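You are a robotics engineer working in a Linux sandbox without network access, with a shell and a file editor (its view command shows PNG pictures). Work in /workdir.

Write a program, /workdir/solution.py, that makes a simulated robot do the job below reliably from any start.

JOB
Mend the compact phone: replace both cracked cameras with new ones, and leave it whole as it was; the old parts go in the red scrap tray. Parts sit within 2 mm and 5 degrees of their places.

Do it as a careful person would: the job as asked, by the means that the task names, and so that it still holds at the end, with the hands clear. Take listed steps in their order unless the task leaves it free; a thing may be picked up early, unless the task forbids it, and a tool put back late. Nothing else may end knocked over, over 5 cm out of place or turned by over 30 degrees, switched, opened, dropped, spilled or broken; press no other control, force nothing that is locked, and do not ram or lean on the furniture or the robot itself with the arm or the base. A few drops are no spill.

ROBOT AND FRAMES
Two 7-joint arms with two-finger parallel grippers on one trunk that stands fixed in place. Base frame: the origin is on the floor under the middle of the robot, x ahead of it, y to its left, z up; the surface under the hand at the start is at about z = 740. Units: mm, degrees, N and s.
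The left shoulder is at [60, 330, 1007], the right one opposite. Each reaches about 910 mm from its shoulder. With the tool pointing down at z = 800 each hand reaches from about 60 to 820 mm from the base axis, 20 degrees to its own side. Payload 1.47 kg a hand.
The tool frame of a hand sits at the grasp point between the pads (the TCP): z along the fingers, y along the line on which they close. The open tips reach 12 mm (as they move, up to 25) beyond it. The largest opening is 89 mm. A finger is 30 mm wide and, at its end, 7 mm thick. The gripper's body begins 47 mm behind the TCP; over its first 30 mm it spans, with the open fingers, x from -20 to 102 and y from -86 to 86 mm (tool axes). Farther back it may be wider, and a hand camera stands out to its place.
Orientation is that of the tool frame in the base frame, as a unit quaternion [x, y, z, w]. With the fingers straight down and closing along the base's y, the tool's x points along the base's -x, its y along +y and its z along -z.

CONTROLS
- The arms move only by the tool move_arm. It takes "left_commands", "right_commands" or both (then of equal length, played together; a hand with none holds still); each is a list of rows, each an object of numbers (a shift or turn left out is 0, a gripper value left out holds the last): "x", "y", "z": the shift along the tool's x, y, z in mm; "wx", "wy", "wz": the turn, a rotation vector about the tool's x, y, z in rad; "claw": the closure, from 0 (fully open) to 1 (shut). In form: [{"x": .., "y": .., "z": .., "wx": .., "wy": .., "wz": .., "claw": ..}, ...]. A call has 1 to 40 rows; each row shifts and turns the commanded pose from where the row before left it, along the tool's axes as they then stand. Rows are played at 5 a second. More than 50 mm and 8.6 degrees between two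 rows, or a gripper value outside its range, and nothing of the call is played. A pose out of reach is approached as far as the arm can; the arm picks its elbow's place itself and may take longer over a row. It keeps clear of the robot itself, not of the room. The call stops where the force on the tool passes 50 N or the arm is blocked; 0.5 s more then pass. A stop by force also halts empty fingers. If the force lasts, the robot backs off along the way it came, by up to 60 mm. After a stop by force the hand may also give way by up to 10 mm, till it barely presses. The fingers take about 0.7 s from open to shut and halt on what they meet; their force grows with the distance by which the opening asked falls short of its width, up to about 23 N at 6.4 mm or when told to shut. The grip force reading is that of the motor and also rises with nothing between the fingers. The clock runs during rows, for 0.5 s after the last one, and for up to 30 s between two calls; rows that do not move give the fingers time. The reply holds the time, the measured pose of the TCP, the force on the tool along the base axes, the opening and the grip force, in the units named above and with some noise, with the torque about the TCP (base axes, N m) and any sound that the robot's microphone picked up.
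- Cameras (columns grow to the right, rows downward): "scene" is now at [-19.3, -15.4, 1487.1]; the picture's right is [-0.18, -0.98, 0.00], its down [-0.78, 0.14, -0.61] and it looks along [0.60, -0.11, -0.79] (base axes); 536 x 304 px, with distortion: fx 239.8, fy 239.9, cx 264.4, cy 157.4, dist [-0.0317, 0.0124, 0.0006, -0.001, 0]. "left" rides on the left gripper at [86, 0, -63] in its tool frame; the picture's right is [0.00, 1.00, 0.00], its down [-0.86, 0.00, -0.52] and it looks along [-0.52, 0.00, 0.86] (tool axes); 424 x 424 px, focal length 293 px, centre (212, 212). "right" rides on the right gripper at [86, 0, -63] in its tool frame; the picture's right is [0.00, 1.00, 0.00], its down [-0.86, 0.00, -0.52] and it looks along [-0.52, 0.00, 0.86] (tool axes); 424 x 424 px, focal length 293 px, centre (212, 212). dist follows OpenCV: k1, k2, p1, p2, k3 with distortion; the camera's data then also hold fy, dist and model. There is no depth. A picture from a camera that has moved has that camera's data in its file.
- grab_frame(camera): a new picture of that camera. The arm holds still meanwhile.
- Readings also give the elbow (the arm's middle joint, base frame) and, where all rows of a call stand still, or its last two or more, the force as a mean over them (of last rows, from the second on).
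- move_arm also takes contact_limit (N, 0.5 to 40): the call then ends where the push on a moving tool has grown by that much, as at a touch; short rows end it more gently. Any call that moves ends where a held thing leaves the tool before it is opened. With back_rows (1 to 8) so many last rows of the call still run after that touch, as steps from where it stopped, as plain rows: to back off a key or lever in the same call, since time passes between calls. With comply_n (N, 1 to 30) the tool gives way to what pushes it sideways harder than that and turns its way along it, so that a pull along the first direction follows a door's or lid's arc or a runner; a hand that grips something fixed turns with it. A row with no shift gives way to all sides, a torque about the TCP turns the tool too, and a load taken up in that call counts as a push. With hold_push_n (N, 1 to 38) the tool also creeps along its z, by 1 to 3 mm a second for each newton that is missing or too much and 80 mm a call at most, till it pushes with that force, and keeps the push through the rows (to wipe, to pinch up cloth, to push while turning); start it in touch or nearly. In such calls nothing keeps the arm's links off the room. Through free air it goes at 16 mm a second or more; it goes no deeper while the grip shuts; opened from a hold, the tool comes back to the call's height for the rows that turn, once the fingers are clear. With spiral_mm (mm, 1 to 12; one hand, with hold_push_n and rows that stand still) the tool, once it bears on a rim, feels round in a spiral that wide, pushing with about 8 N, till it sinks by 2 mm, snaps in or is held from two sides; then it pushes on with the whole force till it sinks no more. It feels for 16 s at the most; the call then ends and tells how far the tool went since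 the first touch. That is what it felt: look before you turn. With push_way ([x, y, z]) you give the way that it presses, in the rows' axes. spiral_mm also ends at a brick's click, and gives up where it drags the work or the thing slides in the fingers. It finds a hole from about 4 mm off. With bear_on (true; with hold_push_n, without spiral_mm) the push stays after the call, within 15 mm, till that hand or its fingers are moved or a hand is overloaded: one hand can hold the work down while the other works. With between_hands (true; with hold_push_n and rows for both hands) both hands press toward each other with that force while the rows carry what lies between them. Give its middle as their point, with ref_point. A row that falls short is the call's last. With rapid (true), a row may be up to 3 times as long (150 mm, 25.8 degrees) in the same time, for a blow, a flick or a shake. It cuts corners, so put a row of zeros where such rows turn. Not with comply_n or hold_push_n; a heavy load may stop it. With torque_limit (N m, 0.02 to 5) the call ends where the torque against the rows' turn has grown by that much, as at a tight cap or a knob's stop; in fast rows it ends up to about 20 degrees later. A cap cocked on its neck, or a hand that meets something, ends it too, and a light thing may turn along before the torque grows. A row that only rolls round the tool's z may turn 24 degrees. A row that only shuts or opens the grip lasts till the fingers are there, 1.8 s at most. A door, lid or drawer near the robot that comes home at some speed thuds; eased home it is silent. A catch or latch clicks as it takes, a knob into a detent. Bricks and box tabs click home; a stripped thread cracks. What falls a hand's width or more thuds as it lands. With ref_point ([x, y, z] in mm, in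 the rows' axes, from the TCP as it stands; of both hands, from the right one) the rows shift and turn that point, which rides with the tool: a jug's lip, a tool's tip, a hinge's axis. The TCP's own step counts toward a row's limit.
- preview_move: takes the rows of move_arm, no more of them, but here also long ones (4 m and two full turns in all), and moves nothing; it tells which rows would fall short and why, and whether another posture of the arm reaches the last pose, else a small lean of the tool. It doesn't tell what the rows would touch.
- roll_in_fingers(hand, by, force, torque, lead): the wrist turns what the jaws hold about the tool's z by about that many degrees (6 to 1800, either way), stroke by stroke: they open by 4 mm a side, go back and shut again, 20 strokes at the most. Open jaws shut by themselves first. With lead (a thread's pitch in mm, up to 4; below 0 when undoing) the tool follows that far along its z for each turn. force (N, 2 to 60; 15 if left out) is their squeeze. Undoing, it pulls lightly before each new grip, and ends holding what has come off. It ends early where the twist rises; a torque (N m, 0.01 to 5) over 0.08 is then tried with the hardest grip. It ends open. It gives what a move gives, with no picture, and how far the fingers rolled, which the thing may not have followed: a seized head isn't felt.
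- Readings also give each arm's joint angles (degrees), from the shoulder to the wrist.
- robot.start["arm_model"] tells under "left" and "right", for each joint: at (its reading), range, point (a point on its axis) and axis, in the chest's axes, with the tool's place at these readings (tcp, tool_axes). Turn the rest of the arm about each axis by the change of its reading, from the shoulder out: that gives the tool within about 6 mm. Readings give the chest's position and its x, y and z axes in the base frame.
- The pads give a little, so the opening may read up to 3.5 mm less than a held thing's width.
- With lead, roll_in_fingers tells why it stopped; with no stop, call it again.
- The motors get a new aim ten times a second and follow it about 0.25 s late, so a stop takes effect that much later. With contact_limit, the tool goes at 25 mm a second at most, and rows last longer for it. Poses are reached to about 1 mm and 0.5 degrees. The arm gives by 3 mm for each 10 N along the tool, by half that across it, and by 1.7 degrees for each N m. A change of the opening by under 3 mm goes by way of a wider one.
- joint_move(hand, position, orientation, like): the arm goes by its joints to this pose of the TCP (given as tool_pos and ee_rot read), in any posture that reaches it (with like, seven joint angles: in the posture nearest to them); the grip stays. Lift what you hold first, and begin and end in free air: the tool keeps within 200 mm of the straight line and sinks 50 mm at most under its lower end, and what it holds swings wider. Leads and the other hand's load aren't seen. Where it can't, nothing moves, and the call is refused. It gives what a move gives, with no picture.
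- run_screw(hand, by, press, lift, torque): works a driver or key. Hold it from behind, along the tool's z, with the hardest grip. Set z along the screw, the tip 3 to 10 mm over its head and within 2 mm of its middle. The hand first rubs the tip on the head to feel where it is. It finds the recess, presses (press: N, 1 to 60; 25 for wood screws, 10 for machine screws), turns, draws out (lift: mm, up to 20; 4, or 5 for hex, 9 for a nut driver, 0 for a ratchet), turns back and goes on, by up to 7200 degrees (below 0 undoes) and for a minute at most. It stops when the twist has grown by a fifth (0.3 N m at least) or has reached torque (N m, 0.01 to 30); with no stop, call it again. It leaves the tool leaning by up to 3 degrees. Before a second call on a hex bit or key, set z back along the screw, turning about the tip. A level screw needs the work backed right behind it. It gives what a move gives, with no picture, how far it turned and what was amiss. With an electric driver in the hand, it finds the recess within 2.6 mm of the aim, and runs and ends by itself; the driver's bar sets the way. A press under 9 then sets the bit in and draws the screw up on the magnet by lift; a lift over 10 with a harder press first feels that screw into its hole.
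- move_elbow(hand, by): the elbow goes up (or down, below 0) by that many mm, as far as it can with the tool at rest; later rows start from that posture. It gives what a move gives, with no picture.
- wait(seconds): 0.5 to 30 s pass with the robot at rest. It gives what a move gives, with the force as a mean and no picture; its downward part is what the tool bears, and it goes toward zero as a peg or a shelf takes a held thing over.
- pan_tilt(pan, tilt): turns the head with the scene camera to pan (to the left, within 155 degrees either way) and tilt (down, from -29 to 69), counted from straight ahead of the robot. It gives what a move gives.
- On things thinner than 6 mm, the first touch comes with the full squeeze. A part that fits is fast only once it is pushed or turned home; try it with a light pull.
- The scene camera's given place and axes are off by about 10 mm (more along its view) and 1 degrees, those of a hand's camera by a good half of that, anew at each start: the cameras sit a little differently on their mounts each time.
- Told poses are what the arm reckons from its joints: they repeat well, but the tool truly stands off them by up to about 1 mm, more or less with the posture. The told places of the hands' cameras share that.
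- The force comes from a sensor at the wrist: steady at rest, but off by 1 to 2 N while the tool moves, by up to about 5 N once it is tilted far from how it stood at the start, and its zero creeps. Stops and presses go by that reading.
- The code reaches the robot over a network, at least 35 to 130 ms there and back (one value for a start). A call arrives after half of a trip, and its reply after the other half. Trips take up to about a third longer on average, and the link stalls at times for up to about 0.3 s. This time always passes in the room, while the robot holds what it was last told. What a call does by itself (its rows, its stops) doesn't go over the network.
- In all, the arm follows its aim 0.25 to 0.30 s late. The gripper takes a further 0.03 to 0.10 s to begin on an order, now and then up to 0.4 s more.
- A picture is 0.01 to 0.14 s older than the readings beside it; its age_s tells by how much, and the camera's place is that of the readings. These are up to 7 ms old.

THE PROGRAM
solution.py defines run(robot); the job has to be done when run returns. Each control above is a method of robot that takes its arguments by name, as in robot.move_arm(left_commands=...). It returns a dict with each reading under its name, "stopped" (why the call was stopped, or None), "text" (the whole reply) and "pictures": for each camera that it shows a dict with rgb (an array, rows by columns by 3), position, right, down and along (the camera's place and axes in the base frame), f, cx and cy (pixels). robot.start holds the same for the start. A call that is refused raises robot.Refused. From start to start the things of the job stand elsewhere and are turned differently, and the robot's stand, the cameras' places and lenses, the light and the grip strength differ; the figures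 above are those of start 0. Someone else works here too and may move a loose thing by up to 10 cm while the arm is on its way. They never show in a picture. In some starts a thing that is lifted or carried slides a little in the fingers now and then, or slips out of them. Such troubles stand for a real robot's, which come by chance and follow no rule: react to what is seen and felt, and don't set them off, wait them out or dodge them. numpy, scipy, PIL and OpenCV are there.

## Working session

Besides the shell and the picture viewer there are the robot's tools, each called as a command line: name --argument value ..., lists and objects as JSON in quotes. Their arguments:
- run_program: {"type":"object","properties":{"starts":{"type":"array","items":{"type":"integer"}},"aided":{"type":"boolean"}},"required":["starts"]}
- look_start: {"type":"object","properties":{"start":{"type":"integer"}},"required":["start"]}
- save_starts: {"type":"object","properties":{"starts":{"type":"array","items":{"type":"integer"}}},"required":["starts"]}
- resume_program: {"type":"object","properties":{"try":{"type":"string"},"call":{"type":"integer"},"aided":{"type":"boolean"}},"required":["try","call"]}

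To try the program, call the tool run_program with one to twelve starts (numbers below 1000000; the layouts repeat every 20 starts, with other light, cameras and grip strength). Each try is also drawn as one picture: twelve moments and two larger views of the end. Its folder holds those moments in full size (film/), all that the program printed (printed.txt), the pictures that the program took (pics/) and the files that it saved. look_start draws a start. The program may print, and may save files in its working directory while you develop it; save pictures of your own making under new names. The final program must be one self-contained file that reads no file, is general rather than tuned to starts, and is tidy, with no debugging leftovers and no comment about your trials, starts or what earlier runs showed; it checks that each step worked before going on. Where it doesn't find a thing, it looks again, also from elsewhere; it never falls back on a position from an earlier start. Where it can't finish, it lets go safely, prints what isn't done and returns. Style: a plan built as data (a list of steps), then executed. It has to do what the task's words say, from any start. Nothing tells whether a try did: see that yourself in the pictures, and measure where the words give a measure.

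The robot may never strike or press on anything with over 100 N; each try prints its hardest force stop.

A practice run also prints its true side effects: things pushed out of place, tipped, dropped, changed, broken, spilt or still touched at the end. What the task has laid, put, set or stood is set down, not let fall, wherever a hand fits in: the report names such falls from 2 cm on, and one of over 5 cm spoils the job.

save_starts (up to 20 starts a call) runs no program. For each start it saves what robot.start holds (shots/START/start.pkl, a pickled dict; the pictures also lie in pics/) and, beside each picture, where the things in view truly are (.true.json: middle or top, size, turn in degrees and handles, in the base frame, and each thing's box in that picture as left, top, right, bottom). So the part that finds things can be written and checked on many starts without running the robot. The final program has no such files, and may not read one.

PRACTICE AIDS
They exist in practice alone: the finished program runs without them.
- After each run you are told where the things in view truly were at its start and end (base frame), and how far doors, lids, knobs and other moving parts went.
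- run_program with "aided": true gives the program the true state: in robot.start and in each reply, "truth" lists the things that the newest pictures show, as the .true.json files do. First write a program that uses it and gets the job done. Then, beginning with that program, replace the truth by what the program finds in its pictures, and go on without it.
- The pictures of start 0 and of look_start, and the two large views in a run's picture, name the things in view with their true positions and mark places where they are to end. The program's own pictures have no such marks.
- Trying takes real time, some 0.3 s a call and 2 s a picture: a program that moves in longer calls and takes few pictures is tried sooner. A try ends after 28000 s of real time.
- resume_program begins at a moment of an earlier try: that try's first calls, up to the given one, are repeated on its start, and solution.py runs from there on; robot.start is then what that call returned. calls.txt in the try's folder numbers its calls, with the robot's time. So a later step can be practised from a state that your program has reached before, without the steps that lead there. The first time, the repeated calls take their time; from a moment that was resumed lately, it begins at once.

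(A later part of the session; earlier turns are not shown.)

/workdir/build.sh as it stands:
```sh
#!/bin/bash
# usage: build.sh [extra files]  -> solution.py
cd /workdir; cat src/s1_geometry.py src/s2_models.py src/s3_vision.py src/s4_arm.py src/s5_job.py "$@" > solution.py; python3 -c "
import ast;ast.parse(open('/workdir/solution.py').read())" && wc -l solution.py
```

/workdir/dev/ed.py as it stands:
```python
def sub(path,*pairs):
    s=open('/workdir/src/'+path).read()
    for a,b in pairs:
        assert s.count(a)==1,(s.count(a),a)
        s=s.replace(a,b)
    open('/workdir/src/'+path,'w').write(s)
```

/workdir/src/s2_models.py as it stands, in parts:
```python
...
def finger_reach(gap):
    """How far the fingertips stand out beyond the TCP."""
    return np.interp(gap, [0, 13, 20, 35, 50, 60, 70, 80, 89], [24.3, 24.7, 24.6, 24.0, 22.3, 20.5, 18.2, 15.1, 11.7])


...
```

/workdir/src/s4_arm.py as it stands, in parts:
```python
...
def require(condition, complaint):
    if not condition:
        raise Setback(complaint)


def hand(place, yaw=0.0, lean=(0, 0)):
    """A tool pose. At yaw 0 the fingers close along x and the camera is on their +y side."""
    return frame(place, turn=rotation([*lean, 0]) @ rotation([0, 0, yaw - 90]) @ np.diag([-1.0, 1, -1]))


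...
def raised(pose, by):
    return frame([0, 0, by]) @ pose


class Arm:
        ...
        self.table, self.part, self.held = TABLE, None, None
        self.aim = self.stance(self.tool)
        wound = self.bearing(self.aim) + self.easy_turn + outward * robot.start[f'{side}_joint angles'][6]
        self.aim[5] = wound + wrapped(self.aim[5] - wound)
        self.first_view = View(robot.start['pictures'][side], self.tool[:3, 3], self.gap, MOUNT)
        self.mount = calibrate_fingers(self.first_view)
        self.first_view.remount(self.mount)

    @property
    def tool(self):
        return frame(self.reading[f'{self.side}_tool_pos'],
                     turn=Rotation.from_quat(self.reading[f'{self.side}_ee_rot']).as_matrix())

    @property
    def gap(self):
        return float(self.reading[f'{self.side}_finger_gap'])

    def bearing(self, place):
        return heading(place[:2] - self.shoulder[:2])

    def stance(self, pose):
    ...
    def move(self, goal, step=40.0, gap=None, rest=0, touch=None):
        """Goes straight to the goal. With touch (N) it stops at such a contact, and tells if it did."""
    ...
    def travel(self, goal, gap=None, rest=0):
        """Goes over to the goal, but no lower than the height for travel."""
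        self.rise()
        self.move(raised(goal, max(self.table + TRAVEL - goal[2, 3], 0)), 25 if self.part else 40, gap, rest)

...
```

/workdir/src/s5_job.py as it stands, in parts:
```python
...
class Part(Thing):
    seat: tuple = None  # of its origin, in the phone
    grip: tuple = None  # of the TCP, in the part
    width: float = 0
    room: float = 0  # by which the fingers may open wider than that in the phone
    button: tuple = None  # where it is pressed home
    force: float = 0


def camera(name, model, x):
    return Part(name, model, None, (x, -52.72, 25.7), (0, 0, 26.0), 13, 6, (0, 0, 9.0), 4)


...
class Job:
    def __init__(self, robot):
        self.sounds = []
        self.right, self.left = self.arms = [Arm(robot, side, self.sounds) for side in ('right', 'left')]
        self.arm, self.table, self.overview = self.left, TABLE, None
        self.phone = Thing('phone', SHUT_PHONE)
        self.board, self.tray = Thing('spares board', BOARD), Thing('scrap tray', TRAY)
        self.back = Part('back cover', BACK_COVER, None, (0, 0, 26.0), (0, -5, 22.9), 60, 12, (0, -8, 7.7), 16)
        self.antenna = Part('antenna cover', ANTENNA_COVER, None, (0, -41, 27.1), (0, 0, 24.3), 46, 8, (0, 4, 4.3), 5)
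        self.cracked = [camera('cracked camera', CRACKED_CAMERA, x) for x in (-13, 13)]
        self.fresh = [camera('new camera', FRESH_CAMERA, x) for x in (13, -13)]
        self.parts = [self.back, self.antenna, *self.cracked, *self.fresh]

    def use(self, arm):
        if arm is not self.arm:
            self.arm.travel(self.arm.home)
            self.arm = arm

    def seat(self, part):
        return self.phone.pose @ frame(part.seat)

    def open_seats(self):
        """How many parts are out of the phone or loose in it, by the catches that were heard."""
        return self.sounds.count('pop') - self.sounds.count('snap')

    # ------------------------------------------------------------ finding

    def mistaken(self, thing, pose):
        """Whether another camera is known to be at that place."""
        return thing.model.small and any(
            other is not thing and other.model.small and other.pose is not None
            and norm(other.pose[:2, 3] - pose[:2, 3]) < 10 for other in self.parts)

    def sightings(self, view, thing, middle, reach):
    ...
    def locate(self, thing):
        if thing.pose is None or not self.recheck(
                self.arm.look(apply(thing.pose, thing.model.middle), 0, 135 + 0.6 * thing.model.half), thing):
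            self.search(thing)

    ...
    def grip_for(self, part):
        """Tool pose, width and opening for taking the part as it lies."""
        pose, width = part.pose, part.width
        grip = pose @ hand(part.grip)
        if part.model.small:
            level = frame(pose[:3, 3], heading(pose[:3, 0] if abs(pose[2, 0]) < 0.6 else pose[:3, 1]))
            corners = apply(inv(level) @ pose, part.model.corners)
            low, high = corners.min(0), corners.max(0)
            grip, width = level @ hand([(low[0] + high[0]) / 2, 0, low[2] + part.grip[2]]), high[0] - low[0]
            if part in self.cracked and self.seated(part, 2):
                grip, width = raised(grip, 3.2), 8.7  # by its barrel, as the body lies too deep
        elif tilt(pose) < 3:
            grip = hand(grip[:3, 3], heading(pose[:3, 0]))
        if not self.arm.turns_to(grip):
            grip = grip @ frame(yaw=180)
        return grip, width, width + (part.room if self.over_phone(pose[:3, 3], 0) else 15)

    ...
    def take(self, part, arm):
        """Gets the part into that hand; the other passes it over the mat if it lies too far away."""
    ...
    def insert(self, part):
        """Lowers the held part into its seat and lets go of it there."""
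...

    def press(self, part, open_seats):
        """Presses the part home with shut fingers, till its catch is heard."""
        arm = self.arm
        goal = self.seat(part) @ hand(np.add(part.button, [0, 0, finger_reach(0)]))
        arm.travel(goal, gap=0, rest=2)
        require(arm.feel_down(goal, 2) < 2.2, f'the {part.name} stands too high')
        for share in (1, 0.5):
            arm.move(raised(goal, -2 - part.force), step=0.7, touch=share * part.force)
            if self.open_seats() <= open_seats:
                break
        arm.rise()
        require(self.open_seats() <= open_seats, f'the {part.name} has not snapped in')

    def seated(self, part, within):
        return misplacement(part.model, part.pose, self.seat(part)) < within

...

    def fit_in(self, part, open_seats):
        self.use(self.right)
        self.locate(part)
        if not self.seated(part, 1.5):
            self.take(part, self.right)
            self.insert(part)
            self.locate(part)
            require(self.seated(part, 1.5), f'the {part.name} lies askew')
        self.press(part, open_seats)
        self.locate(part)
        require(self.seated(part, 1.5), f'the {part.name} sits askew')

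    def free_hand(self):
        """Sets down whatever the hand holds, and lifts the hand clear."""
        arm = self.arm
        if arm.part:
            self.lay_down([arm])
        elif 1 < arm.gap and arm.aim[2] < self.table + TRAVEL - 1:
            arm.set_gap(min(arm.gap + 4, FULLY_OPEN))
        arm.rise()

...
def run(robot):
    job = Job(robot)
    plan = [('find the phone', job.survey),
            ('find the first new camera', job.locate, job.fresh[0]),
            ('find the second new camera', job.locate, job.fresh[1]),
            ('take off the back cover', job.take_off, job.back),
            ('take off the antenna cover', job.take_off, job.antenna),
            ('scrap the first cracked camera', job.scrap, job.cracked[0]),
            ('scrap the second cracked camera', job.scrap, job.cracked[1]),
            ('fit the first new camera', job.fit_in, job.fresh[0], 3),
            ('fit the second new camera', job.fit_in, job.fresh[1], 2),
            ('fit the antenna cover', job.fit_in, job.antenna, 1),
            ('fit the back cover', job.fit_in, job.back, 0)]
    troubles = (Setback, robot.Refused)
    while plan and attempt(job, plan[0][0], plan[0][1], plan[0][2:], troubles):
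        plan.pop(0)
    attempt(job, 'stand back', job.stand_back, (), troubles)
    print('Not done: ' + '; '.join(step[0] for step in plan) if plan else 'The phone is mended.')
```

run_program --starts '[30,22,23,27,20]'

```text
start 30: the program ran to its end; ended at 393 s after 360 calls; force stops 0; side effects: none; picture: runs/023_start30/film.png
truly, at the start (base frame, mm): fresh camera middle [574.0, -154.0, 755.0], turned -67.0 degrees; fresh camera middle [620.0, -134.0, 755.0], turned -67.0 degrees; back cover middle [680.0, 0.0, 771.0], turned -90.0 degrees; mend scrap top [730.0, 235.0, 744.0], turned -90.0 degrees; spares board middle [599.0, -148.0, 745.0], turned -67.0 degrees
truly, at the end (base frame, mm): fresh camera middle [574.0, -154.0, 755.0], turned -67.0 degrees; fresh camera middle [620.0, -134.0, 755.0], turned -67.0 degrees; back cover middle [680.0, 0.0, 771.0], turned -90.0 degrees; cracked camera middle [667.0, -47.0, 771.0], turned -90.0 degrees; cracked camera middle [693.0, -47.0, 771.0], turned -90.0 degrees; mend scrap top [730.0, 235.0, 744.0], turned -90.0 degrees; spares board middle [599.0, -148.0, 745.0], turned -67.0 degrees; compact phone leaflet middle [913.0, -20.0, 873.0], turned -91.0 degrees; red scrap tray middle [730.0, 235.0, 750.0], turned -90.0 degrees; front cover middle [588.0, 510.0, 749.0], turned -90.0 degrees
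cpu 13 clock   393  pics 43

start 22: the program ran to its end; ended at 387 s after 344 calls; force stops 0; side effects: none; picture: runs/023_start22/film.png
truly, at the start (base frame, mm): fresh camera middle [522.0, -247.0, 755.0], turned -80.0 degrees; fresh camera middle [572.0, -238.0, 755.0], turned -80.0 degrees; back cover middle [680.0, -50.0, 771.0], turned -90.0 degrees; mend scrap top [730.0, 185.0, 744.0], turned -90.0 degrees; spares board middle [548.0, -247.0, 745.0], turned -80.0 degrees
truly, at the end (base frame, mm): fresh camera middle [522.0, -247.0, 755.0], turned -80.0 degrees; fresh camera middle [572.0, -238.0, 755.0], turned -80.0 degrees; back cover middle [680.0, -50.0, 771.0], turned -90.0 degrees; cracked camera middle [667.0, -97.0, 771.0], turned -90.0 degrees; cracked camera middle [693.0, -97.0, 771.0], turned -90.0 degrees; mend scrap top [730.0, 185.0, 744.0], turned -90.0 degrees; spares board middle [548.0, -247.0, 745.0], turned -80.0 degrees; red scrap tray middle [730.0, 185.0, 750.0], turned -90.0 degrees; compact phone leaflet middle [984.0, -32.0, 873.0], turned -101.0 degrees; front cover middle [588.0, 460.0, 749.0], turned -90.0 degrees
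cpu 13 clock   387  pics 43

start 23: the program ran to its end; ended at 190 s after 159 calls; force stops 0; side effects: none; picture: runs/023_start23/film.png
truly, at the start (base frame, mm): fresh camera middle [527.0, -85.0, 755.0], turned -84.0 degrees; fresh camera middle [577.0, -80.0, 755.0], turned -84.0 degrees; back cover middle [680.0, 50.0, 771.0], turned -90.0 degrees; mend scrap top [730.0, 285.0, 744.0], turned -90.0 degrees; spares board middle [553.0, -87.0, 745.0], turned -84.0 degrees
truly, at the end (base frame, mm): fresh camera middle [527.0, -85.0, 755.0], turned -84.0 degrees; fresh camera middle [577.0, -80.0, 755.0], turned -84.0 degrees; back cover middle [680.0, 50.0, 772.0], turned -89.0 degrees; mend scrap top [730.0, 285.0, 744.0], turned -90.0 degrees; spares board middle [553.0, -87.0, 745.0], turned -84.0 degrees; red scrap tray middle [730.0, 285.0, 750.0], turned -90.0 degrees; compact phone leaflet middle [980.0, -50.0, 873.0], turned -100.0 degrees; front cover middle [588.0, 560.0, 749.0], turned -90.0 degrees
Traceback (most recent call last):
  File "solution.py", line 1124, in run
    try: _run(robot)
         ~~~~^^^^^^^
  File "solution.py", line 1141, in _run
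    job.grasp(part); arm.move(raised(job.seat(part) @ inv(arm.held), 7), step=4, rest=2); arm.settle()
    ~~~~~~~~~^^^^^^
  File "solution.py", line 1071, in g
    try: r=f(self,*a,**k)
           ~^^^^^^^^^^^^^
  File "solution.py", line 853, in grasp
    arm.rise()
    ~~~~~~~~^^
  File "solution.py", line 552, in rise
    self.move(raised(stance_pose(self.aim), self.table + TRAVEL - self.aim[2]), step=12)
    ~~~~~~~~~^^^^^^^^^^^^^^^^^^^^^^^^^^^^^^^^^^^^^^^^^^^^^^^^^^^^^^^^^^^^^^^^^^^^^^^^^^^
  File "solution.py", line 546, in move
    self.check_load()
    ~~~~~~~~~~~~~~~^^
  File "solution.py", line 528, in check_load
    raise Setback(f'the {part.name} slipped out of the fingers')
<run_path>.Setback: the back cover slipped out of the fingers

cpu 11 clock   190  pics 23

start 27: the program ran to its end; ended at 402 s after 346 calls; force stops 0; side effects: none; picture: runs/023_start27/film.png
truly, at the start (base frame, mm): fresh camera middle [633.0, -324.0, 755.0], turned -111.0 degrees; fresh camera middle [679.0, -343.0, 755.0], turned -111.0 degrees; back cover middle [680.0, -150.0, 771.0], turned -90.0 degrees; mend scrap top [730.0, 85.0, 744.0], turned -90.0 degrees; spares board middle [654.0, -338.0, 745.0], turned -111.0 degrees; red scrap tray middle [730.0, 85.0, 750.0], turned -90.0 degrees
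truly, at the end (base frame, mm): fresh camera middle [633.0, -324.0, 755.0], turned -111.0 degrees; fresh camera middle [679.0, -343.0, 755.0], turned -111.0 degrees; back cover middle [680.0, -150.0, 771.0], turned -90.0 degrees; cracked camera middle [667.0, -197.0, 771.0], turned -90.0 degrees; cracked camera middle [693.0, -197.0, 771.0], turned -90.0 degrees; mend scrap top [730.0, 85.0, 744.0], turned -90.0 degrees; spares board middle [654.0, -338.0, 745.0], turned -111.0 degrees; red scrap tray middle [730.0, 85.0, 750.0], turned -90.0 degrees; compact phone leaflet middle [989.0, -171.0, 873.0], turned -87.0 degrees; front cover middle [588.0, 360.0, 749.0], turned -90.0 degrees; back shell middle [575.0, 565.0, 745.0], turned -90.0 degrees
cpu 14 clock   402  pics 43

start 20: the program ran to its end; ended at 395 s after 341 calls; force stops 0; side effects: none; picture: runs/023_start20/film.png
truly, at the start (base frame, mm): fresh camera middle [528.0, -294.0, 755.0], turned -99.0 degrees; fresh camera middle [577.0, -302.0, 755.0], turned -99.0 degrees; back cover middle [580.0, -50.0, 771.0], turned -90.0 degrees; cracked camera middle [567.0, -97.0, 771.0], turned -90.0 degrees; cracked camera middle [593.0, -97.0, 771.0], turned -90.0 degrees; mend scrap top [630.0, 185.0, 744.0], turned -90.0 degrees; red scrap tray middle [630.0, 185.0, 750.0], turned -90.0 degrees; spares board middle [552.0, -303.0, 745.0], turned -99.0 degrees; screen window middle [570.0, 428.0, 752.0], turned -90.0 degrees; front cover middle [488.0, 460.0, 749.0], turned -90.0 degrees; call keypad middle [645.0, 418.0, 754.0], turned -90.0 degrees; fascia parts board middle [560.0, 460.0, 745.0], turned -90.0 degrees
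truly, at the end (base frame, mm): fresh camera middle [528.0, -294.0, 755.0], turned -99.0 degrees; fresh camera middle [577.0, -302.0, 755.0], turned -99.0 degrees; back cover middle [580.0, -50.0, 771.0], turned -90.0 degrees; cracked camera middle [567.0, -97.0, 771.0], turned -90.0 degrees; cracked camera middle [593.0, -97.0, 771.0], turned -90.0 degrees; mend scrap top [630.0, 185.0, 744.0], turned -90.0 degrees; spares board middle [552.0, -303.0, 745.0], turned -99.0 degrees; red scrap tray middle [630.0, 185.0, 750.0], turned -90.0 degrees; compact phone leaflet middle [889.0, -33.0, 873.0], turned -79.0 degrees; front cover middle [488.0, 460.0, 749.0], turned -90.0 degrees; screen window middle [570.0, 428.0, 752.0], turned -90.0 degrees; number keypad middle [570.0, 496.0, 754.0], turned -90.0 degrees; fascia parts board middle [560.0, 460.0, 745.0], turned -90.0 degrees; back shell middle [475.0, 665.0, 745.0], turned -90.0 degrees; call keypad middle [645.0, 418.0, 754.0], turned -90.0 degrees; small screen middle [645.0, 488.0, 753.0], turned -90.0 degrees
cpu 12 clock   395  pics 43
```

```bash
cd /workdir && for d in runs/023_*; do echo $d; grep -E 'RESULT|Trace|Error' $d/trace.txt | cut -c7-200 | sort; done
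```

```text
runs/023_start20
RESULT S0 h 0.02 ['snap'] ['snap'] ['snap'] h2 0.29 F [-1.2, -0.2, 3.6] i 4 seat [-0.1  0.1  0.1] y-0.1 mis 0.24
RESULT S0 h 0.25 ['snap'] ['snap'] ['snap'] h2 0.49 F [-1.3, -0.6, 4.0] i 4 3) seat [0.4 0.2 0.3] y-0.1 mis 0.55
RESULT S0 h 0.37 ['snap'] ['snap'] ['snap'] h2 0.59 F [0.0, -0.6, 3.0] i 4 seat [ 0.5 -0.   0.3] y-0.1 mis 0.59
RESULT S1 h 1.27 [] ['snap'] ['snap'] h2 0.49 F [-0.4, 0.1, 3.1] i 4 xy [0.2 0.1] z 0.2 seat [ 0.5 -0.2  0.5] y-0.1 mis 0.63
RESULT S1 h 1.35 [] ['snap'] ['snap'] h2 0.59 F [-0.4, -0.4, 3.2] i 4 xy [0.1 0.2] z 0.3 seat [ 0.3 -0.2  0.2] y-0.1 mis 0.44
RESULT S1 h 1.55 [] ['snap'] ['snap'] h2 0.39 F [-0.3, 0.0, 2.9] i 4 xy [ 0.1 -0.3] z 0.4 0) seat [0.2 0.1 0.2] y-0.1 mis 0.29
RESULT S2 h 0.23 ['snap'] ['snap'] ['snap'] h2 0.59 early seat [ 0.6 -0.1  0.1] y-0.1 mis 0.77
RESULT S2 h 1.23 [] ['snap'] ['snap'] h2 0.59 F [-0.6, -0.2, 4.9] xy [ 0.4 -0.2] z 0.4 seat [ 0.5 -0.   0.5] y-0.1 mis 0.66
RESULT S2 h 1.52 [] ['snap'] ['snap'] h2 0.49 F [-0.3, 0.8, 4.5] xy [ 0.5 -0.1] z 0.2 seat [ 0.3 -0.1  0.3] y-0.0 mis 0.30
RESULT S3 h 0.19 ['snap'] ['snap'] ['snap'] h2 0.49 early seat [ 0.4 -0.1  0.3] y-0.1 mis 0.50
RESULT S3 h 1.48 [] ['snap'] ['snap'] h2 0.59 F [0.5, 0.4, 0.5] xy [ 0.3 -0.3] z 0.6 seat [ 0.3 -0.1  0.5] y-0.1 mis 0.42
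RESULT S3 h 1.75 [] ['snap'] ['snap'] h2 0.59 F [0.5, 0.5, 0.5] xy [0.2 0.1] z 0.4 seat [ 0.5 -0.   0.3] y-0.1 mis 0.57
runs/023_start22
RESULT S0 h -0.10 ['snap'] ['snap'] ['snap'] h2 0.08 F [-1.0, 0.3, 2.9] i 5 seat [-0.1  0.  -0.3] y-0.0 mis 0.09
RESULT S0 h -0.21 ['snap'] ['snap'] ['snap'] h2 0.18 F [-1.2, -0.1, 3.1] i 5 seat [-0.   0.  -0.2] y-0.0 mis 0.05
RESULT S0 h 0.09 ['snap'] ['snap'] ['snap'] h2 -0.02 F [0.5, 1.0, 3.1] i 5 seat [-0.2  0.1  0.1] y-0.0 mis 0.26
RESULT S1 h -0.04 ['snap'] ['snap'] ['snap'] h2 0.38 early seat [-0.1  0.2 -0.2] y-0.0 mis 0.22
RESULT S1 h 0.99 [] ['snap'] ['snap'] h2 0.08 F [-0.7, 0.1, 2.8] i 5 xy [0.4 0.5] z -0.0 seat [ 0.1  0.1 -0. ] y-0.0 mis 0.18
RESULT S1 h 1.05 [] ['snap'] ['snap'] h2 -0.02 F [-0.2, 0.0, 3.3] i 4 xy [0.2 0.6] z -0.0  seat [-0.3  0.1 -0. ] y0.0 mis 0.34
RESULT S2 h 1.05 [] ['snap'] ['snap'] h2 0.38 F [-0.4, -0.3, 4.1] xy [0.5 0.3] z -0.0  seat [ 0.   0.1 -0.1] y0.0 mis 0.09
RESULT S2 h 1.07 [] ['snap', 'pop'] ['snap', 'pop'] h2 1.18 F [0.1, 1.0, 4.1] xy [0.5 0.9] z 0.9 2) seat [0.1 0.2 0.9] y-0.0 mis 0.23
RESULT S2 h 1.22 [] ['snap'] ['snap'] h2 0.18 F [-0.9, -0.2, 5.7] xy [0.6 0.1] z -0.0 seat [-0.2 -0.  -0.1] y-0.0 mis 0.26
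RESULT S3 h 1.03 [] ['snap'] ['snap'] h2 0.08 F [0.5, 0.4, 0.9] xy [0.5 0.1] z -0.0 seat [-0.   0.2 -0.1] y-0.0 mis 0.19
RESULT S3 h 1.03 [] ['snap'] ['snap'] h2 0.18 F [0.1, 0.6, 0.3] xy [ 0.5 -0.2] z 0.4 seat [-0.1  0.3  0. ] y-0.0 mis 0.29
RESULT S3 h 1.60 [] ['snap'] ['snap'] h2 0.28 F [0.6, 0.4, 1.1] xy [0.4 0.3] z 0.4 1) seat [0.1 0.2 0.1] y-0.1 mis 0.22
runs/023_start23
PRINT Traceback (most recent call last):
RESULT S0 h -0.10 ['snap'] ['snap'] ['snap'] h2 0.47 F [-1.3, -1.3, 3.0] i 5  seat [ 0.  -0.2 -0.1] y0.0 mis 0.26
RESULT S0 h -0.12 ['snap'] ['snap'] ['snap'] h2 0.47 F [-1.0, -1.1, 3.1] i 5  seat [-0.2  0.  -0.1] y0.0 mis 0.23
RESULT S1 h 1.15 [] ['snap'] ['snap'] h2 0.47 F [-0.7, -1.2, 2.6] i 3 xy [-0.4  0.3] z 0.3 seat [ 0.  -0.1  0.1] y-0.0 mis 0.10
RESULT S2 h -0.00 ['snap'] ['snap'] ['snap'] h2 0.37 early  seat [-0.2 -0.1 -0.1] y0.1 mis 0.29
RESULT S3 h 0.93 [] ['snap'] ['snap'] h2 0.37 F [0.1, -0.2, 0.4] xy [0.1 0.2] z 0.4  seat [-0.2  0.3  0.1] y0.0 mis 0.35
runs/023_start27
RESULT S0 h -0.17 ['snap'] ['snap'] ['snap'] h2 0.36 F [-2.5, -1.5, 5.8] i 9 seat [ 0.1 -0.1  0.1] y-0.1 mis 0.27
RESULT S0 h 0.05 ['snap'] ['snap'] ['snap'] h2 0.16 F [-2.0, 0.0, 6.2] i 8 seat [ 0.1 -0.2 -0.4] y-0.2 mis 0.47
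RESULT S0 h 0.81 ['snap'] ['snap', 'pop'] ['snap', 'pop', 'snap'] h2 0.76 F [-2.3, -0.3, 9.0] i 10  seat [ 0.1 -0.1 -0.1] y0.3 mis 0.51
RESULT S1 h -0.23 ['snap'] ['snap'] ['snap'] h2 0.46 early seat [-0.1 -0.  -0.2] y-0.1 mis 0.20
RESULT S1 h 0.02 ['snap'] ['snap'] ['snap'] h2 0.36 early  seat [-0.1 -0.2  0.1] y0.3 mis 0.50
RESULT S1 h 0.98 [] ['snap'] ['snap'] h2 0.16 F [-0.3, -0.5, 3.1] i 5 xy [ 0.5 -0.1] z 0.5 seat [-0.   0.   0.2] y-0.1 mis 0.18
RESULT S2 h 0.93 [] ['snap'] ['snap'] h2 0.56 F [0.2, -0.1, 4.5] xy [ 0.1 -0.1] z -0.0  seat [-0.  -0.   0.3] y0.2 mis 0.32
RESULT S2 h 1.31 [] ['snap'] ['snap'] h2 0.26 F [-1.2, -1.3, 5.8] xy [ 0.1 -0.3] z 0.3 seat [-0.2 -0.1  0.2] y-0.1 mis 0.39
RESULT S2 h 1.48 [] ['snap'] ['snap'] h2 0.36 F [0.1, -0.5, 4.1] xy [0.4 0.2] z 0.3 seat [ 0.1 -0.4  0.2] y-0.1 mis 0.49
RESULT S3 h 0.03 ['snap'] ['snap'] ['snap'] h2 0.36 early seat [-0.1 -0.2 -0.2] y-0.1 mis 0.31
RESULT S3 h 1.14 [] ['snap'] ['snap'] h2 0.16 F [0.1, -0.4, 0.5] xy [-0.4 -0.6] z 0.7 seat [-0.1  0.   0. ] y-0.1 mis 0.27
RESULT S3 h 1.28 [] [] [] h2 1.36 F [0.0, -0.3, 1.0] xy [-0.2  0.4] z 1.6  seat [ 0.3 -0.1  1.1] y0.3 mis 0.66
runs/023_start30
RESULT S0 h 0.19 ['snap'] ['snap'] ['snap'] h2 0.43 F [-1.1, -0.9, 3.2] i 5 seat [ 0.  -0.1  0.1] y-0.0 mis 0.11
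RESULT S0 h 0.29 ['snap'] ['snap'] ['snap'] h2 0.43 F [-0.9, -0.4, 2.6] i 5 seat [-0.   0.3 -0. ] y-0.0 mis 0.27
RESULT S0 h 1.40 [] [] [] h2 1.63 F [-3.0, -1.3, 8.8] i 11 t0.3) seat [0. 0. 1.] y-0.1 mis 0.16
RESULT S1 h 1.07 [] ['snap'] ['snap'] h2 0.53 F [-0.7, -0.7, 2.8] i 4 xy [0.1 0.3] z 0.3 seat [-0.3 -0.1  0.1] y-0.0 mis 0.30
RESULT S1 h 1.24 [] ['snap'] ['snap'] h2 0.33 F [-0.3, -0.2, 2.3] i 4 xy [-0.   0.1] z 0.3 0) seat [0.1 0.2 0.2] y-0.0 mis 0.26
RESULT S1 h 1.32 [] ['snap'] ['snap'] h2 0.33 F [-2.1, -1.1, 4.8] i 6 xy [0.2 0.2] z 0.9 seat [-0.2  0.3  0.2] y-0.1 mis 0.50
RESULT S2 h 1.22 [] ['snap'] ['snap'] h2 0.43 F [-0.2, -0.6, 5.3] xy [0.2 0.1] z 0.3 seat [-0.3  0.2  0.1] y-0.1 mis 0.40
RESULT S2 h 1.31 [] ['snap'] ['snap'] h2 0.53 F [-1.2, -0.4, 5.5] xy [0.4 0.3] z 0.3 seat [-0.2  0.1  0. ] y-0.0 mis 0.22
RESULT S2 h 1.44 [] ['snap'] ['snap'] h2 0.43 F [-0.6, -0.8, 4.8] xy [ 0.5 -0.1] z 0.4 .1) seat [0.2 0.2 0.2] y0.0 mis 0.31
RESULT S3 h 1.17 [] ['snap'] ['snap'] h2 0.43 F [0.4, -0.1, 0.4] xy [-0.   0.1] z 0.5 seat [-0.1  0.2  0.1] y-0.0 mis 0.26
RESULT S3 h 1.18 [] ['snap'] ['snap'] h2 0.63 F [-0.4, 0.3, -0.1] xy [0.3 0.2] z 0.7 1) seat [0.2 0.1 0.1] y-0.0 mis 0.20
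RESULT S3 h 1.24 [] ['snap'] ['snap'] h2 0.33 F [-0.4, -0.3, -0.2] xy [ 0.5 -0.2] z 0.7 seat [-0.2  0.2 -0. ] y-0.1 mis 0.42
```

```bash
cd /workdir && tail -42 runs/023_start23/trace.txt | head -24 | cut -c1-200; grep -h '~ gap' runs/01[5-7]*/trace.txt runs/023*/trace.txt | head -40
```

```text
  149 grasp back cover
  151  recheck -> back cover v19 True 0.91 T(680.0 49.5 765.6 y-0.1 t0.2) seat [-0.1  0.1  0.1] y-0.0 mis 0.09
  156  feel_down -> -0.01 xy [-0.1 -0.3] F [0.2, -0.2, 0.0] gap 72.0
  157  set_gap -> 60.0 F [-0.1, -0.3, -0.1]
  159  ~ heard: pop F [0.0, -0.3, -0.5] z 793.8
  162 measure_held -> [0.91] 0.91 held [-0.04, 0.12, -0.25] rot [-0.1  0.2 -0.1] phone T(680.1 49.4 739.4 y-0.1 t0.2)
  169 ~ heard: snap F [-1.3, -1.3, 3.0] z 788.5
  171 set_gap -> 72.4 F [0.1, -0.3, 0.0]
  176 feel_down -> 0.47 xy [-0.   0.4] F [0.5, -0.4, 0.6] gap 0.0
  179 recheck -> back cover v21 True 0.91 T(680.1 49.2 765.4 y-0.1 t0.2) seat [ 0.  -0.2 -0.1] y0.0 mis 0.26
  179 RESULT S0 h -0.10 ['snap'] ['snap'] ['snap'] h2 0.47 F [-1.3, -1.3, 3.0] i 5  seat [ 0.  -0.2 -0.1] y0.0 mis 0.26
  179 grasp back cover
  181  recheck -> back cover v22 True 0.90 T(680.2 49.6 765.2 y-0.1 t0.2) seat [ 0.1  0.1 -0.2] y0.0 mis 0.15
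  185  feel_down -> 0.47 xy [ 0.2 -0.4] F [0.2, -0.2, 0.0] gap 71.6
  187  set_gap -> 60.0 F [0.5, 0.0, 0.1]
  188  ~ heard: pop F [-0.3, -0.3, 0.2] z 794.5
  190  ~ heard: pop, pop, pop, pop F [0.1, -0.1, 0.0] z 806.2
  190  ~ STOP stopped in row 1 (right hand): the held thing left the tool; the commanded pose is now the measured one
  190  ~ gap 60.0 -> 0.0 at [680.2  24.6 806.2]
  190 PRINT Traceback (most recent call last):
  File "solution.py", line 1124, in run
    try: _run(robot)
         ~~~~^^^^^^^
  File "solution.py", line 1141, in _run
   94   ~ gap 10.8 -> 10.4 at [ 567.1 -103.2  799.3]
   95   ~ gap 10.4 -> 10.8 at [ 567.  -103.3  805.8]
  102  ~ gap 10.8 -> 10.4 at [598.4 158.4 773.8]
  168   ~ gap 13.3 -> 8.6 at [ 593.5 -102.4  799.7]
 1074  ~ gap 10.5 -> 8.8 at [599.6 112.2 805.9]
  168   ~ gap 13.2 -> 12.8 at [ 643.6 -202.5  798.4]
  170  ~ gap 13.3 -> 12.7 at [701.7 258.7 806.2]
  234   ~ gap 13.3 -> 12.7 at [667.2 -51.4 799.5]
  215   ~ gap 13.3 -> 12.9 at [ 567.5 -202.8  795.7]
  190  ~ gap 60.0 -> 0.0 at [680.2  24.6 806.2]
```

```bash
cd /workdir/dev && python3 - <<'EOF'
from ed import sub
s=open('/workdir/src/s5_job.py').read()
a=s.index("    def press(self, part, open_seats):"); b=s.index("    def seated(self")
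c=s.index("    def fit_in(self"); d=s.index("    def free_hand")
e=s.index("    def open_seats(self)"); f=s.index("    # ------------------------------------------------------------ finding")
sub('s5_job.py',
(s[a:b],'''    def press(self, part):
        """Presses the part home with shut fingers, little by little, till its catch is heard."""
        arm = self.arm
        goal = self.seat(part) @ hand(np.add(part.button, [0, 0, finger_reach(0)]))
        arm.travel(goal, gap=0, rest=2)
        require(not arm.move(raised(goal, 3), step=3, touch=3), f'the {part.name} stands too high')
        unloaded = arm.push
        for height in np.arange(2.4, -8, -0.6):
            if arm.move(raised(goal, height), touch=8) or self.snapped() or arm.push > unloaded + 8:
                break
        arm.move(raised(goal, 6), step=2, rest=2)

'''),
(s[c:d],'''    def fit_in(self, part):
        self.use(self.right)
        self.locate(part)
        self.take(part, self.right)
        self.sounds.clear()
        self.insert(part)
        if not self.snapped():
            self.locate(part)
            require(self.seated(part, 1.5), f'the {part.name} lies askew')
            self.press(part)
        self.locate(part)
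        require(self.snapped() and self.seated(part, 1.5), f'the {part.name} has not snapped in')

'''),
(s[e:f],'''    def snapped(self):
        """Whether a catch was heard to take, and not to let go again."""
        return self.sounds[-1:] == ['snap']

'''),
("    force: float = 0\n",""),
("(0, 0, 9.0), 4)","(0, 0, 9.0))"),("(0, -8, 7.7), 16)","(0, -8, 7.7))"),("(0, 4, 4.3), 5)","(0, 4, 4.3))"),
("job.fresh[0], 3)","job.fresh[0])"),("job.fresh[1], 2)","job.fresh[1])"),("job.antenna, 1)","job.antenna)"),("job.back, 0)","job.back)"),
("if part in self.cracked and self.seated(part, 2):","if self.seated(part, 2):"),
)
sub('s4_arm.py',
("""    def bearing(self, place):""","""    @property
    def push(self):
        return self.reading[f'{self.side}_wrist_force'][2]

    def bearing(self, place):"""))
EOF
cd .. && ./build.sh dev/hook.py; cat > dev/sum.sh <<'EOF'
#!/bin/bash
# notable lines of a batch
for d in /workdir/runs/$1_*; do echo "== $(basename $d)"; grep -E 'PRINT|~ gap|STOP|False|thud|reach|pop, |snap, ' $d/trace.txt | cut -c1-${2:-150} | head -${3:-14}; done
EOF
chmod +x dev/sum.sh
```

```text
1131 solution.py
```

run_program --starts '[100,101,102,103,104,105,106,107,108,109,110,111]'

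```text
start 100: the program ran to its end; ended at 290 s after 234 calls; force stops 0; side effects: none; picture: runs/024_start100/film.png
truly, at the start (base frame, mm): fresh camera middle [528.0, -294.0, 755.0], turned -99.0 degrees; fresh camera middle [577.0, -302.0, 755.0], turned -99.0 degrees; back cover middle [580.0, -50.0, 771.0], turned -90.0 degrees; mend scrap top [630.0, 185.0, 744.0], turned -90.0 degrees; spares board middle [552.0, -303.0, 745.0], turned -99.0 degrees; red scrap tray middle [630.0, 185.0, 750.0], turned -90.0 degrees
truly, at the end (base frame, mm): back cover middle [580.0, -50.0, 771.0], turned -90.0 degrees; mend scrap top [630.0, 185.0, 744.0], turned -90.0 degrees; front cover middle [488.0, 460.0, 749.0], turned -90.0 degrees; screen window middle [570.0, 428.0, 752.0], turned -90.0 degrees; number keypad middle [570.0, 496.0, 754.0], turned -90.0 degrees; fascia parts board middle [560.0, 460.0, 745.0], turned -90.0 degrees; spares board middle [552.0, -303.0, 745.0], turned -99.0 degrees; back shell middle [475.0, 665.0, 745.0], turned -90.0 degrees; call keypad middle [645.0, 418.0, 754.0], turned -90.0 degrees; small screen middle [645.0, 488.0, 753.0], turned -90.0 degrees
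The phone is mended.
cpu 20 clock   290  pics 48

start 101: the program ran to its end; ended at 281 s after 234 calls; force stops 0; side effects: none; picture: runs/024_start101/film.png
truly, at the start (base frame, mm): fresh camera middle [618.0, -360.0, 755.0], turned -57.0 degrees; fresh camera middle [660.0, -333.0, 755.0], turned -57.0 degrees; back cover middle [630.0, -100.0, 771.0], turned -90.0 degrees; mend scrap top [680.0, 135.0, 744.0], turned -90.0 degrees; red scrap tray middle [680.0, 135.0, 750.0], turned -90.0 degrees; screen window middle [620.0, 378.0, 752.0], turned -90.0 degrees; front cover middle [538.0, 410.0, 749.0], turned -90.0 degrees; spares board middle [641.0, -350.0, 745.0], turned -57.0 degrees
truly, at the end (base frame, mm): back cover middle [630.0, -100.0, 771.0], turned -90.0 degrees; mend scrap top [680.0, 135.0, 744.0], turned -90.0 degrees; front cover middle [538.0, 410.0, 749.0], turned -90.0 degrees; back shell middle [525.0, 615.0, 745.0], turned -90.0 degrees; number keypad middle [620.0, 446.0, 754.0], turned -90.0 degrees; screen window middle [620.0, 378.0, 752.0], turned -90.0 degrees; fascia parts board middle [610.0, 410.0, 745.0], turned -90.0 degrees; spares board middle [641.0, -350.0, 745.0], turned -57.0 degrees
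The phone is mended.
cpu 18 clock   281  pics 48

start 102: the program ran to its end; ended at 299 s after 234 calls; force stops 0; side effects: none; picture: runs/024_start102/film.png
truly, at the start (base frame, mm): fresh camera middle [522.0, -247.0, 755.0], turned -80.0 degrees; fresh camera middle [572.0, -238.0, 755.0], turned -80.0 degrees; back cover middle [680.0, -50.0, 771.0], turned -90.0 degrees; mend scrap top [730.0, 185.0, 744.0], turned -90.0 degrees; spares board middle [548.0, -247.0, 745.0], turned -80.0 degrees; red scrap tray middle [730.0, 185.0, 750.0], turned -90.0 degrees
truly, at the end (base frame, mm): back cover middle [680.0, -50.0, 771.0], turned -90.0 degrees; mend scrap top [732.0, 184.0, 744.0], turned -89.0 degrees; front cover middle [588.0, 460.0, 749.0], turned -90.0 degrees; spares board middle [548.0, -247.0, 745.0], turned -80.0 degrees
The phone is mended.
cpu 19 clock   299  pics 48

start 103: the program ran to its end; ended at 294 s after 225 calls; force stops 0; side effects: none; picture: runs/024_start103/film.png
truly, at the start (base frame, mm): fresh camera middle [527.0, -85.0, 755.0], turned -84.0 degrees; fresh camera middle [577.0, -79.0, 755.0], turned -84.0 degrees; back cover middle [680.0, 50.0, 771.0], turned -90.0 degrees; mend scrap top [730.0, 285.0, 744.0], turned -90.0 degrees; spares board middle [553.0, -87.0, 745.0], turned -84.0 degrees; red scrap tray middle [730.0, 285.0, 750.0], turned -90.0 degrees
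truly, at the end (base frame, mm): antenna cover middle [680.0, 9.0, 770.0], turned -90.0 degrees; back cover middle [680.0, 50.0, 771.0], turned -90.0 degrees; cracked camera middle [706.0, 315.0, 748.0], turned -90.0 degrees; cracked camera middle [699.0, 277.0, 748.0], turned -90.0 degrees; mend scrap top [730.0, 285.0, 744.0], turned -90.0 degrees; front cover middle [588.0, 560.0, 749.0], turned -90.0 degrees
The phone is mended.
cpu 19 clock   294  pics 47

start 104: the program ran to its end; ended at 286 s after 225 calls; force stops 0; side effects: none; picture: runs/024_start104/film.png
truly, at the start (base frame, mm): fresh camera middle [599.0, -277.0, 755.0], turned -124.0 degrees; fresh camera middle [640.0, -305.0, 755.0], turned -124.0 degrees; back cover middle [630.0, -50.0, 771.0], turned -90.0 degrees; mend scrap top [680.0, 185.0, 744.0], turned -90.0 degrees; spares board middle [617.0, -295.0, 745.0], turned -124.0 degrees
truly, at the end (base frame, mm): back cover middle [630.0, -50.0, 771.0], turned -90.0 degrees; mend scrap top [680.0, 185.0, 744.0], turned -90.0 degrees; front cover middle [538.0, 460.0, 749.0], turned -90.0 degrees; screen window middle [620.0, 428.0, 752.0], turned -90.0 degrees; number keypad middle [620.0, 496.0, 754.0], turned -90.0 degrees; fascia parts board middle [610.0, 460.0, 745.0], turned -90.0 degrees; back shell middle [525.0, 665.0, 745.0], turned -90.0 degrees; spares board middle [617.0, -295.0, 745.0], turned -124.0 degrees
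The phone is mended.
cpu 18 clock   286  pics 47

start 105: the program ran to its end; ended at 273 s after 171 calls; force stops 0; side effects: none; picture: runs/024_start105/film.png
truly, at the start (base frame, mm): fresh camera middle [528.0, -224.0, 755.0], turned -100.0 degrees; fresh camera middle [577.0, -233.0, 755.0], turned -100.0 degrees; back cover middle [680.0, -50.0, 771.0], turned -90.0 degrees; cracked camera middle [667.0, -97.0, 771.0], turned -90.0 degrees; cracked camera middle [693.0, -97.0, 771.0], turned -90.0 degrees; mend scrap top [730.0, 185.0, 744.0], turned -90.0 degrees; spares board middle [552.0, -233.0, 745.0], turned -100.0 degrees; red scrap tray middle [730.0, 185.0, 750.0], turned -90.0 degrees; front cover middle [588.0, 460.0, 749.0], turned -90.0 degrees
truly, at the end (base frame, mm): grey battery middle [680.0, -42.0, 769.0], turned -90.0 degrees; fresh camera middle [528.0, -224.0, 755.0], turned -100.0 degrees; antenna cover middle [583.0, 58.0, 742.0], turned -90.0 degrees; back cover middle [576.0, -50.0, 745.0], turned -90.0 degrees; cracked camera middle [524.0, 95.0, 744.0], turned -90.0 degrees; cracked camera middle [693.0, -97.0, 771.0], turned -90.0 degrees; mend scrap top [730.0, 185.0, 744.0], turned -90.0 degrees; front cover middle [588.0, 460.0, 749.0], turned -90.0 degrees; spares board middle [552.0, -233.0, 745.0], turned -100.0 degrees
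scrap the first cracked camera: the cracked camera is not in the tray
scrap the first cracked camera: the fingers do not get down to the cracked camera
scrap the first cracked camera: the tray has been moved
Not done: scrap the first cracked camera; scrap the second cracked camera; fit the first new camera; fit the second new camera; fit the antenna cover; fit the back cover
cpu 22 clock   273  pics 46

start 106: the program ran to its end; ended at 307 s after 238 calls; force stops 0; side effects: none; picture: runs/024_start106/film.png
truly, at the start (base frame, mm): fresh camera middle [519.0, -143.0, 755.0], turned -80.0 degrees; fresh camera middle [568.0, -135.0, 755.0], turned -80.0 degrees; back cover middle [680.0, -50.0, 771.0], turned -90.0 degrees; mend scrap top [730.0, 185.0, 744.0], turned -90.0 degrees; spares board middle [544.0, -144.0, 745.0], turned -80.0 degrees
truly, at the end (base frame, mm): fresh camera middle [667.0, -97.0, 771.0], turned -90.0 degrees; fresh camera middle [693.0, -97.0, 771.0], turned -89.0 degrees; back cover middle [680.0, -50.0, 771.0], turned -90.0 degrees; mend scrap top [728.0, 187.0, 744.0], turned -91.0 degrees; front cover middle [588.0, 460.0, 749.0], turned -90.0 degrees
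The phone is mended.
cpu 19 clock   307  pics 48

start 107: the program ran to its end; ended at 287 s after 220 calls; force stops 0; side effects: none; picture: runs/024_start107/film.png
truly, at the start (base frame, mm): fresh camera middle [633.0, -324.0, 755.0], turned -111.0 degrees; fresh camera middle [679.0, -343.0, 755.0], turned -111.0 degrees; back cover middle [680.0, -150.0, 771.0], turned -90.0 degrees; mend scrap top [730.0, 85.0, 744.0], turned -90.0 degrees; spares board middle [654.0, -338.0, 745.0], turned -111.0 degrees
truly, at the end (base frame, mm): back cover middle [680.0, -150.0, 771.0], turned -90.0 degrees; mend scrap top [730.0, 85.0, 744.0], turned -90.0 degrees; front cover middle [588.0, 360.0, 749.0], turned -90.0 degrees; back shell middle [575.0, 565.0, 745.0], turned -90.0 degrees
The phone is mended.
cpu 18 clock   287  pics 47

start 108: the program ran to its end; ended at 311 s after 232 calls; force stops 0; side effects: none; picture: runs/024_start108/film.png
truly, at the start (base frame, mm): fresh camera middle [656.0, -227.0, 755.0], turned -119.0 degrees; fresh camera middle [699.0, -251.0, 755.0], turned -119.0 degrees; back cover middle [680.0, -50.0, 771.0], turned -90.0 degrees; mend scrap top [730.0, 185.0, 744.0], turned -90.0 degrees; red scrap tray middle [730.0, 185.0, 750.0], turned -90.0 degrees; spares board middle [675.0, -243.0, 745.0], turned -119.0 degrees
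truly, at the end (base frame, mm): back cover middle [680.0, -50.0, 771.0], turned -90.0 degrees; mend scrap top [732.0, 184.0, 744.0], turned -89.0 degrees; front cover middle [588.0, 460.0, 749.0], turned -90.0 degrees
The phone is mended.
cpu 18 clock   311  pics 48

start 109: the program ran to its end; ended at 285 s after 232 calls; force stops 0; side effects: none; picture: runs/024_start109/film.png
truly, at the start (base frame, mm): fresh camera middle [518.0, -273.0, 755.0], turned -59.0 degrees; fresh camera middle [561.0, -248.0, 755.0], turned -59.0 degrees; back cover middle [680.0, -50.0, 771.0], turned -90.0 degrees; mend scrap top [730.0, 185.0, 744.0], turned -90.0 degrees; spares board middle [541.0, -265.0, 745.0], turned -59.0 degrees
truly, at the end (base frame, mm): back cover middle [680.0, -50.0, 771.0], turned -90.0 degrees; mend scrap top [728.0, 188.0, 744.0], turned -92.0 degrees; front cover middle [588.0, 460.0, 749.0], turned -90.0 degrees; spares board middle [541.0, -265.0, 745.0], turned -59.0 degrees
The phone is mended.
cpu 20 clock   285  pics 48

start 110: the program ran to its end; ended at 328 s after 239 calls; force stops 0; side effects: none; picture: runs/024_start110/film.png
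truly, at the start (base frame, mm): fresh camera middle [574.0, -154.0, 755.0], turned -67.0 degrees; fresh camera middle [620.0, -134.0, 755.0], turned -67.0 degrees; back cover middle [680.0, 0.0, 771.0], turned -90.0 degrees; mend scrap top [730.0, 235.0, 744.0], turned -90.0 degrees; spares board middle [599.0, -148.0, 745.0], turned -67.0 degrees; red scrap tray middle [730.0, 235.0, 750.0], turned -90.0 degrees
truly, at the end (base frame, mm): antenna cover middle [680.0, -41.0, 770.0], turned -90.0 degrees; back cover middle [680.0, 0.0, 771.0], turned -90.0 degrees; cracked camera middle [705.0, 212.0, 748.0], turned -151.0 degrees; cracked camera middle [702.0, 262.0, 748.0], turned -90.0 degrees; mend scrap top [731.0, 234.0, 744.0], turned -89.0 degrees; front cover middle [588.0, 510.0, 749.0], turned -90.0 degrees
The phone is mended.
cpu 20 clock   328  pics 48

start 111: the program ran to its end; ended at 317 s after 252 calls; force stops 0; side effects: none; picture: runs/024_start111/film.png
truly, at the start (base frame, mm): fresh camera middle [544.0, -304.0, 755.0], turned -74.0 degrees; fresh camera middle [593.0, -290.0, 755.0], turned -74.0 degrees; back cover middle [630.0, -50.0, 771.0], turned -90.0 degrees; mend scrap top [680.0, 185.0, 744.0], turned -90.0 degrees; red scrap tray middle [680.0, 185.0, 750.0], turned -90.0 degrees; spares board middle [570.0, -302.0, 745.0], turned -74.0 degrees; front cover middle [538.0, 460.0, 749.0], turned -90.0 degrees; screen window middle [620.0, 428.0, 752.0], turned -90.0 degrees
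truly, at the end (base frame, mm): back cover middle [630.0, -50.0, 771.0], turned -90.0 degrees; mend scrap top [680.0, 185.0, 744.0], turned -90.0 degrees; front cover middle [538.0, 460.0, 749.0], turned -90.0 degrees; spares board middle [570.0, -302.0, 745.0], turned -74.0 degrees; screen window middle [620.0, 428.0, 752.0], turned -90.0 degrees; number keypad middle [620.0, 496.0, 754.0], turned -90.0 degrees; fascia parts board middle [610.0, 460.0, 745.0], turned -90.0 degrees; back shell middle [525.0, 665.0, 745.0], turned -90.0 degrees
fit the back cover: the fingers missed the back cover
The phone is mended.
cpu 31 clock   317  pics 55
```

```bash
cd /workdir && dev/sum.sh 024
```

```text
== 024_start100
  290 PRINT The phone is mended.
== 024_start101
  281 PRINT The phone is mended.
== 024_start102
  299 PRINT The phone is mended.
== 024_start103
  294 PRINT The phone is mended.
== 024_start104
  286 PRINT The phone is mended.
== 024_start105
   28  ~ right hand out of reach, approached as far as the arm can: row 5 (row 5: joint 1 at its end (1 is at the shoulder); short by 10.0 mm and 0.0 
   99  ~ right hand out of reach, approached as far as the arm can: row 1 (row 1: joint 1 at its end (1 is at the shoulder); short by 32.0 mm and 6.0 
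   99  recheck -> scrap tray v18 False 0.48 T(735.6 181.7 739.5 y-0.4 t0.0)
  100   ~ right hand out of reach, approached as far as the arm can: row 1 (row 1: joint 1 at its end (1 is at the shoulder); short by 32.0 mm and 5.0
  102   ~ right hand out of reach, approached as far as the arm can: row 1 (row 1: joint 1 at its end (1 is at the shoulder); short by 32.0 mm and 4.0
  103   ~ right hand out of reach, approached as far as the arm can: row 1 (row 1: joint 1 at its end (1 is at the shoulder); short by 20.0 mm and 6.0
  105   ~ right hand out of reach, approached as far as the arm can: row 2 (row 2: joint 1 at its end (1 is at the shoulder); short by 6.0 mm and 7.0 
  112   ~ right hand out of reach, approached as far as the arm can: row 6 (row 6: joint 1 at its end (1 is at the shoulder); short by 34.0 mm and 2.0
  114   ~ right hand out of reach, approached as far as the arm can: row 1 (row 1: joint 1 at its end (1 is at the shoulder); short by 26.0 mm and 1.0
  115   ~ right hand out of reach, approached as far as the arm can: row 1 (row 1: joint 1 at its end (1 is at the shoulder); short by 20.0 mm and 5.0
  129  ~ right hand out of reach, approached as far as the arm can: row 7 (row 7: joint 1 at its end (1 is at the shoulder); short by 22.0 mm and 5.0 
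  159  ~ right hand out of reach, approached as far as the arm can: row 1 (row 1: joint 1 at its end (1 is at the shoulder); short by 2.0 mm and 6.0  
  159 PRINT scrap the first cracked camera: the cracked camera is not in the tray
  160  ~ right hand out of reach, approached as far as the arm can: row 1 (row 1: joint 1 at its end (1 is at the shoulder); short by 11.0 mm and 6.0 
== 024_start106
  307 PRINT The phone is mended.
== 024_start107
  287 PRINT The phone is mended.
== 024_start108
  311 PRINT The phone is mended.
== 024_start109
  160   ~ gap 13.3 -> 12.8 at [ 693.1 -102.   805.8]
  285 PRINT The phone is mended.
== 024_start110
  242   ~ gap 13.3 -> 12.7 at [667.5 -52.9 798.9]
  328 PRINT The phone is mended.
== 024_start111
  198   ~ gap 13.2 -> 12.8 at [ 617.4 -102.4  793.4]
  255 PRINT fit the back cover: the fingers missed the back cover
  257  recheck -> back cover v45 False 0.01 T(528.4 -62.1 739.6 y-0.1 t0.1)
  317 PRINT The phone is mended.
```

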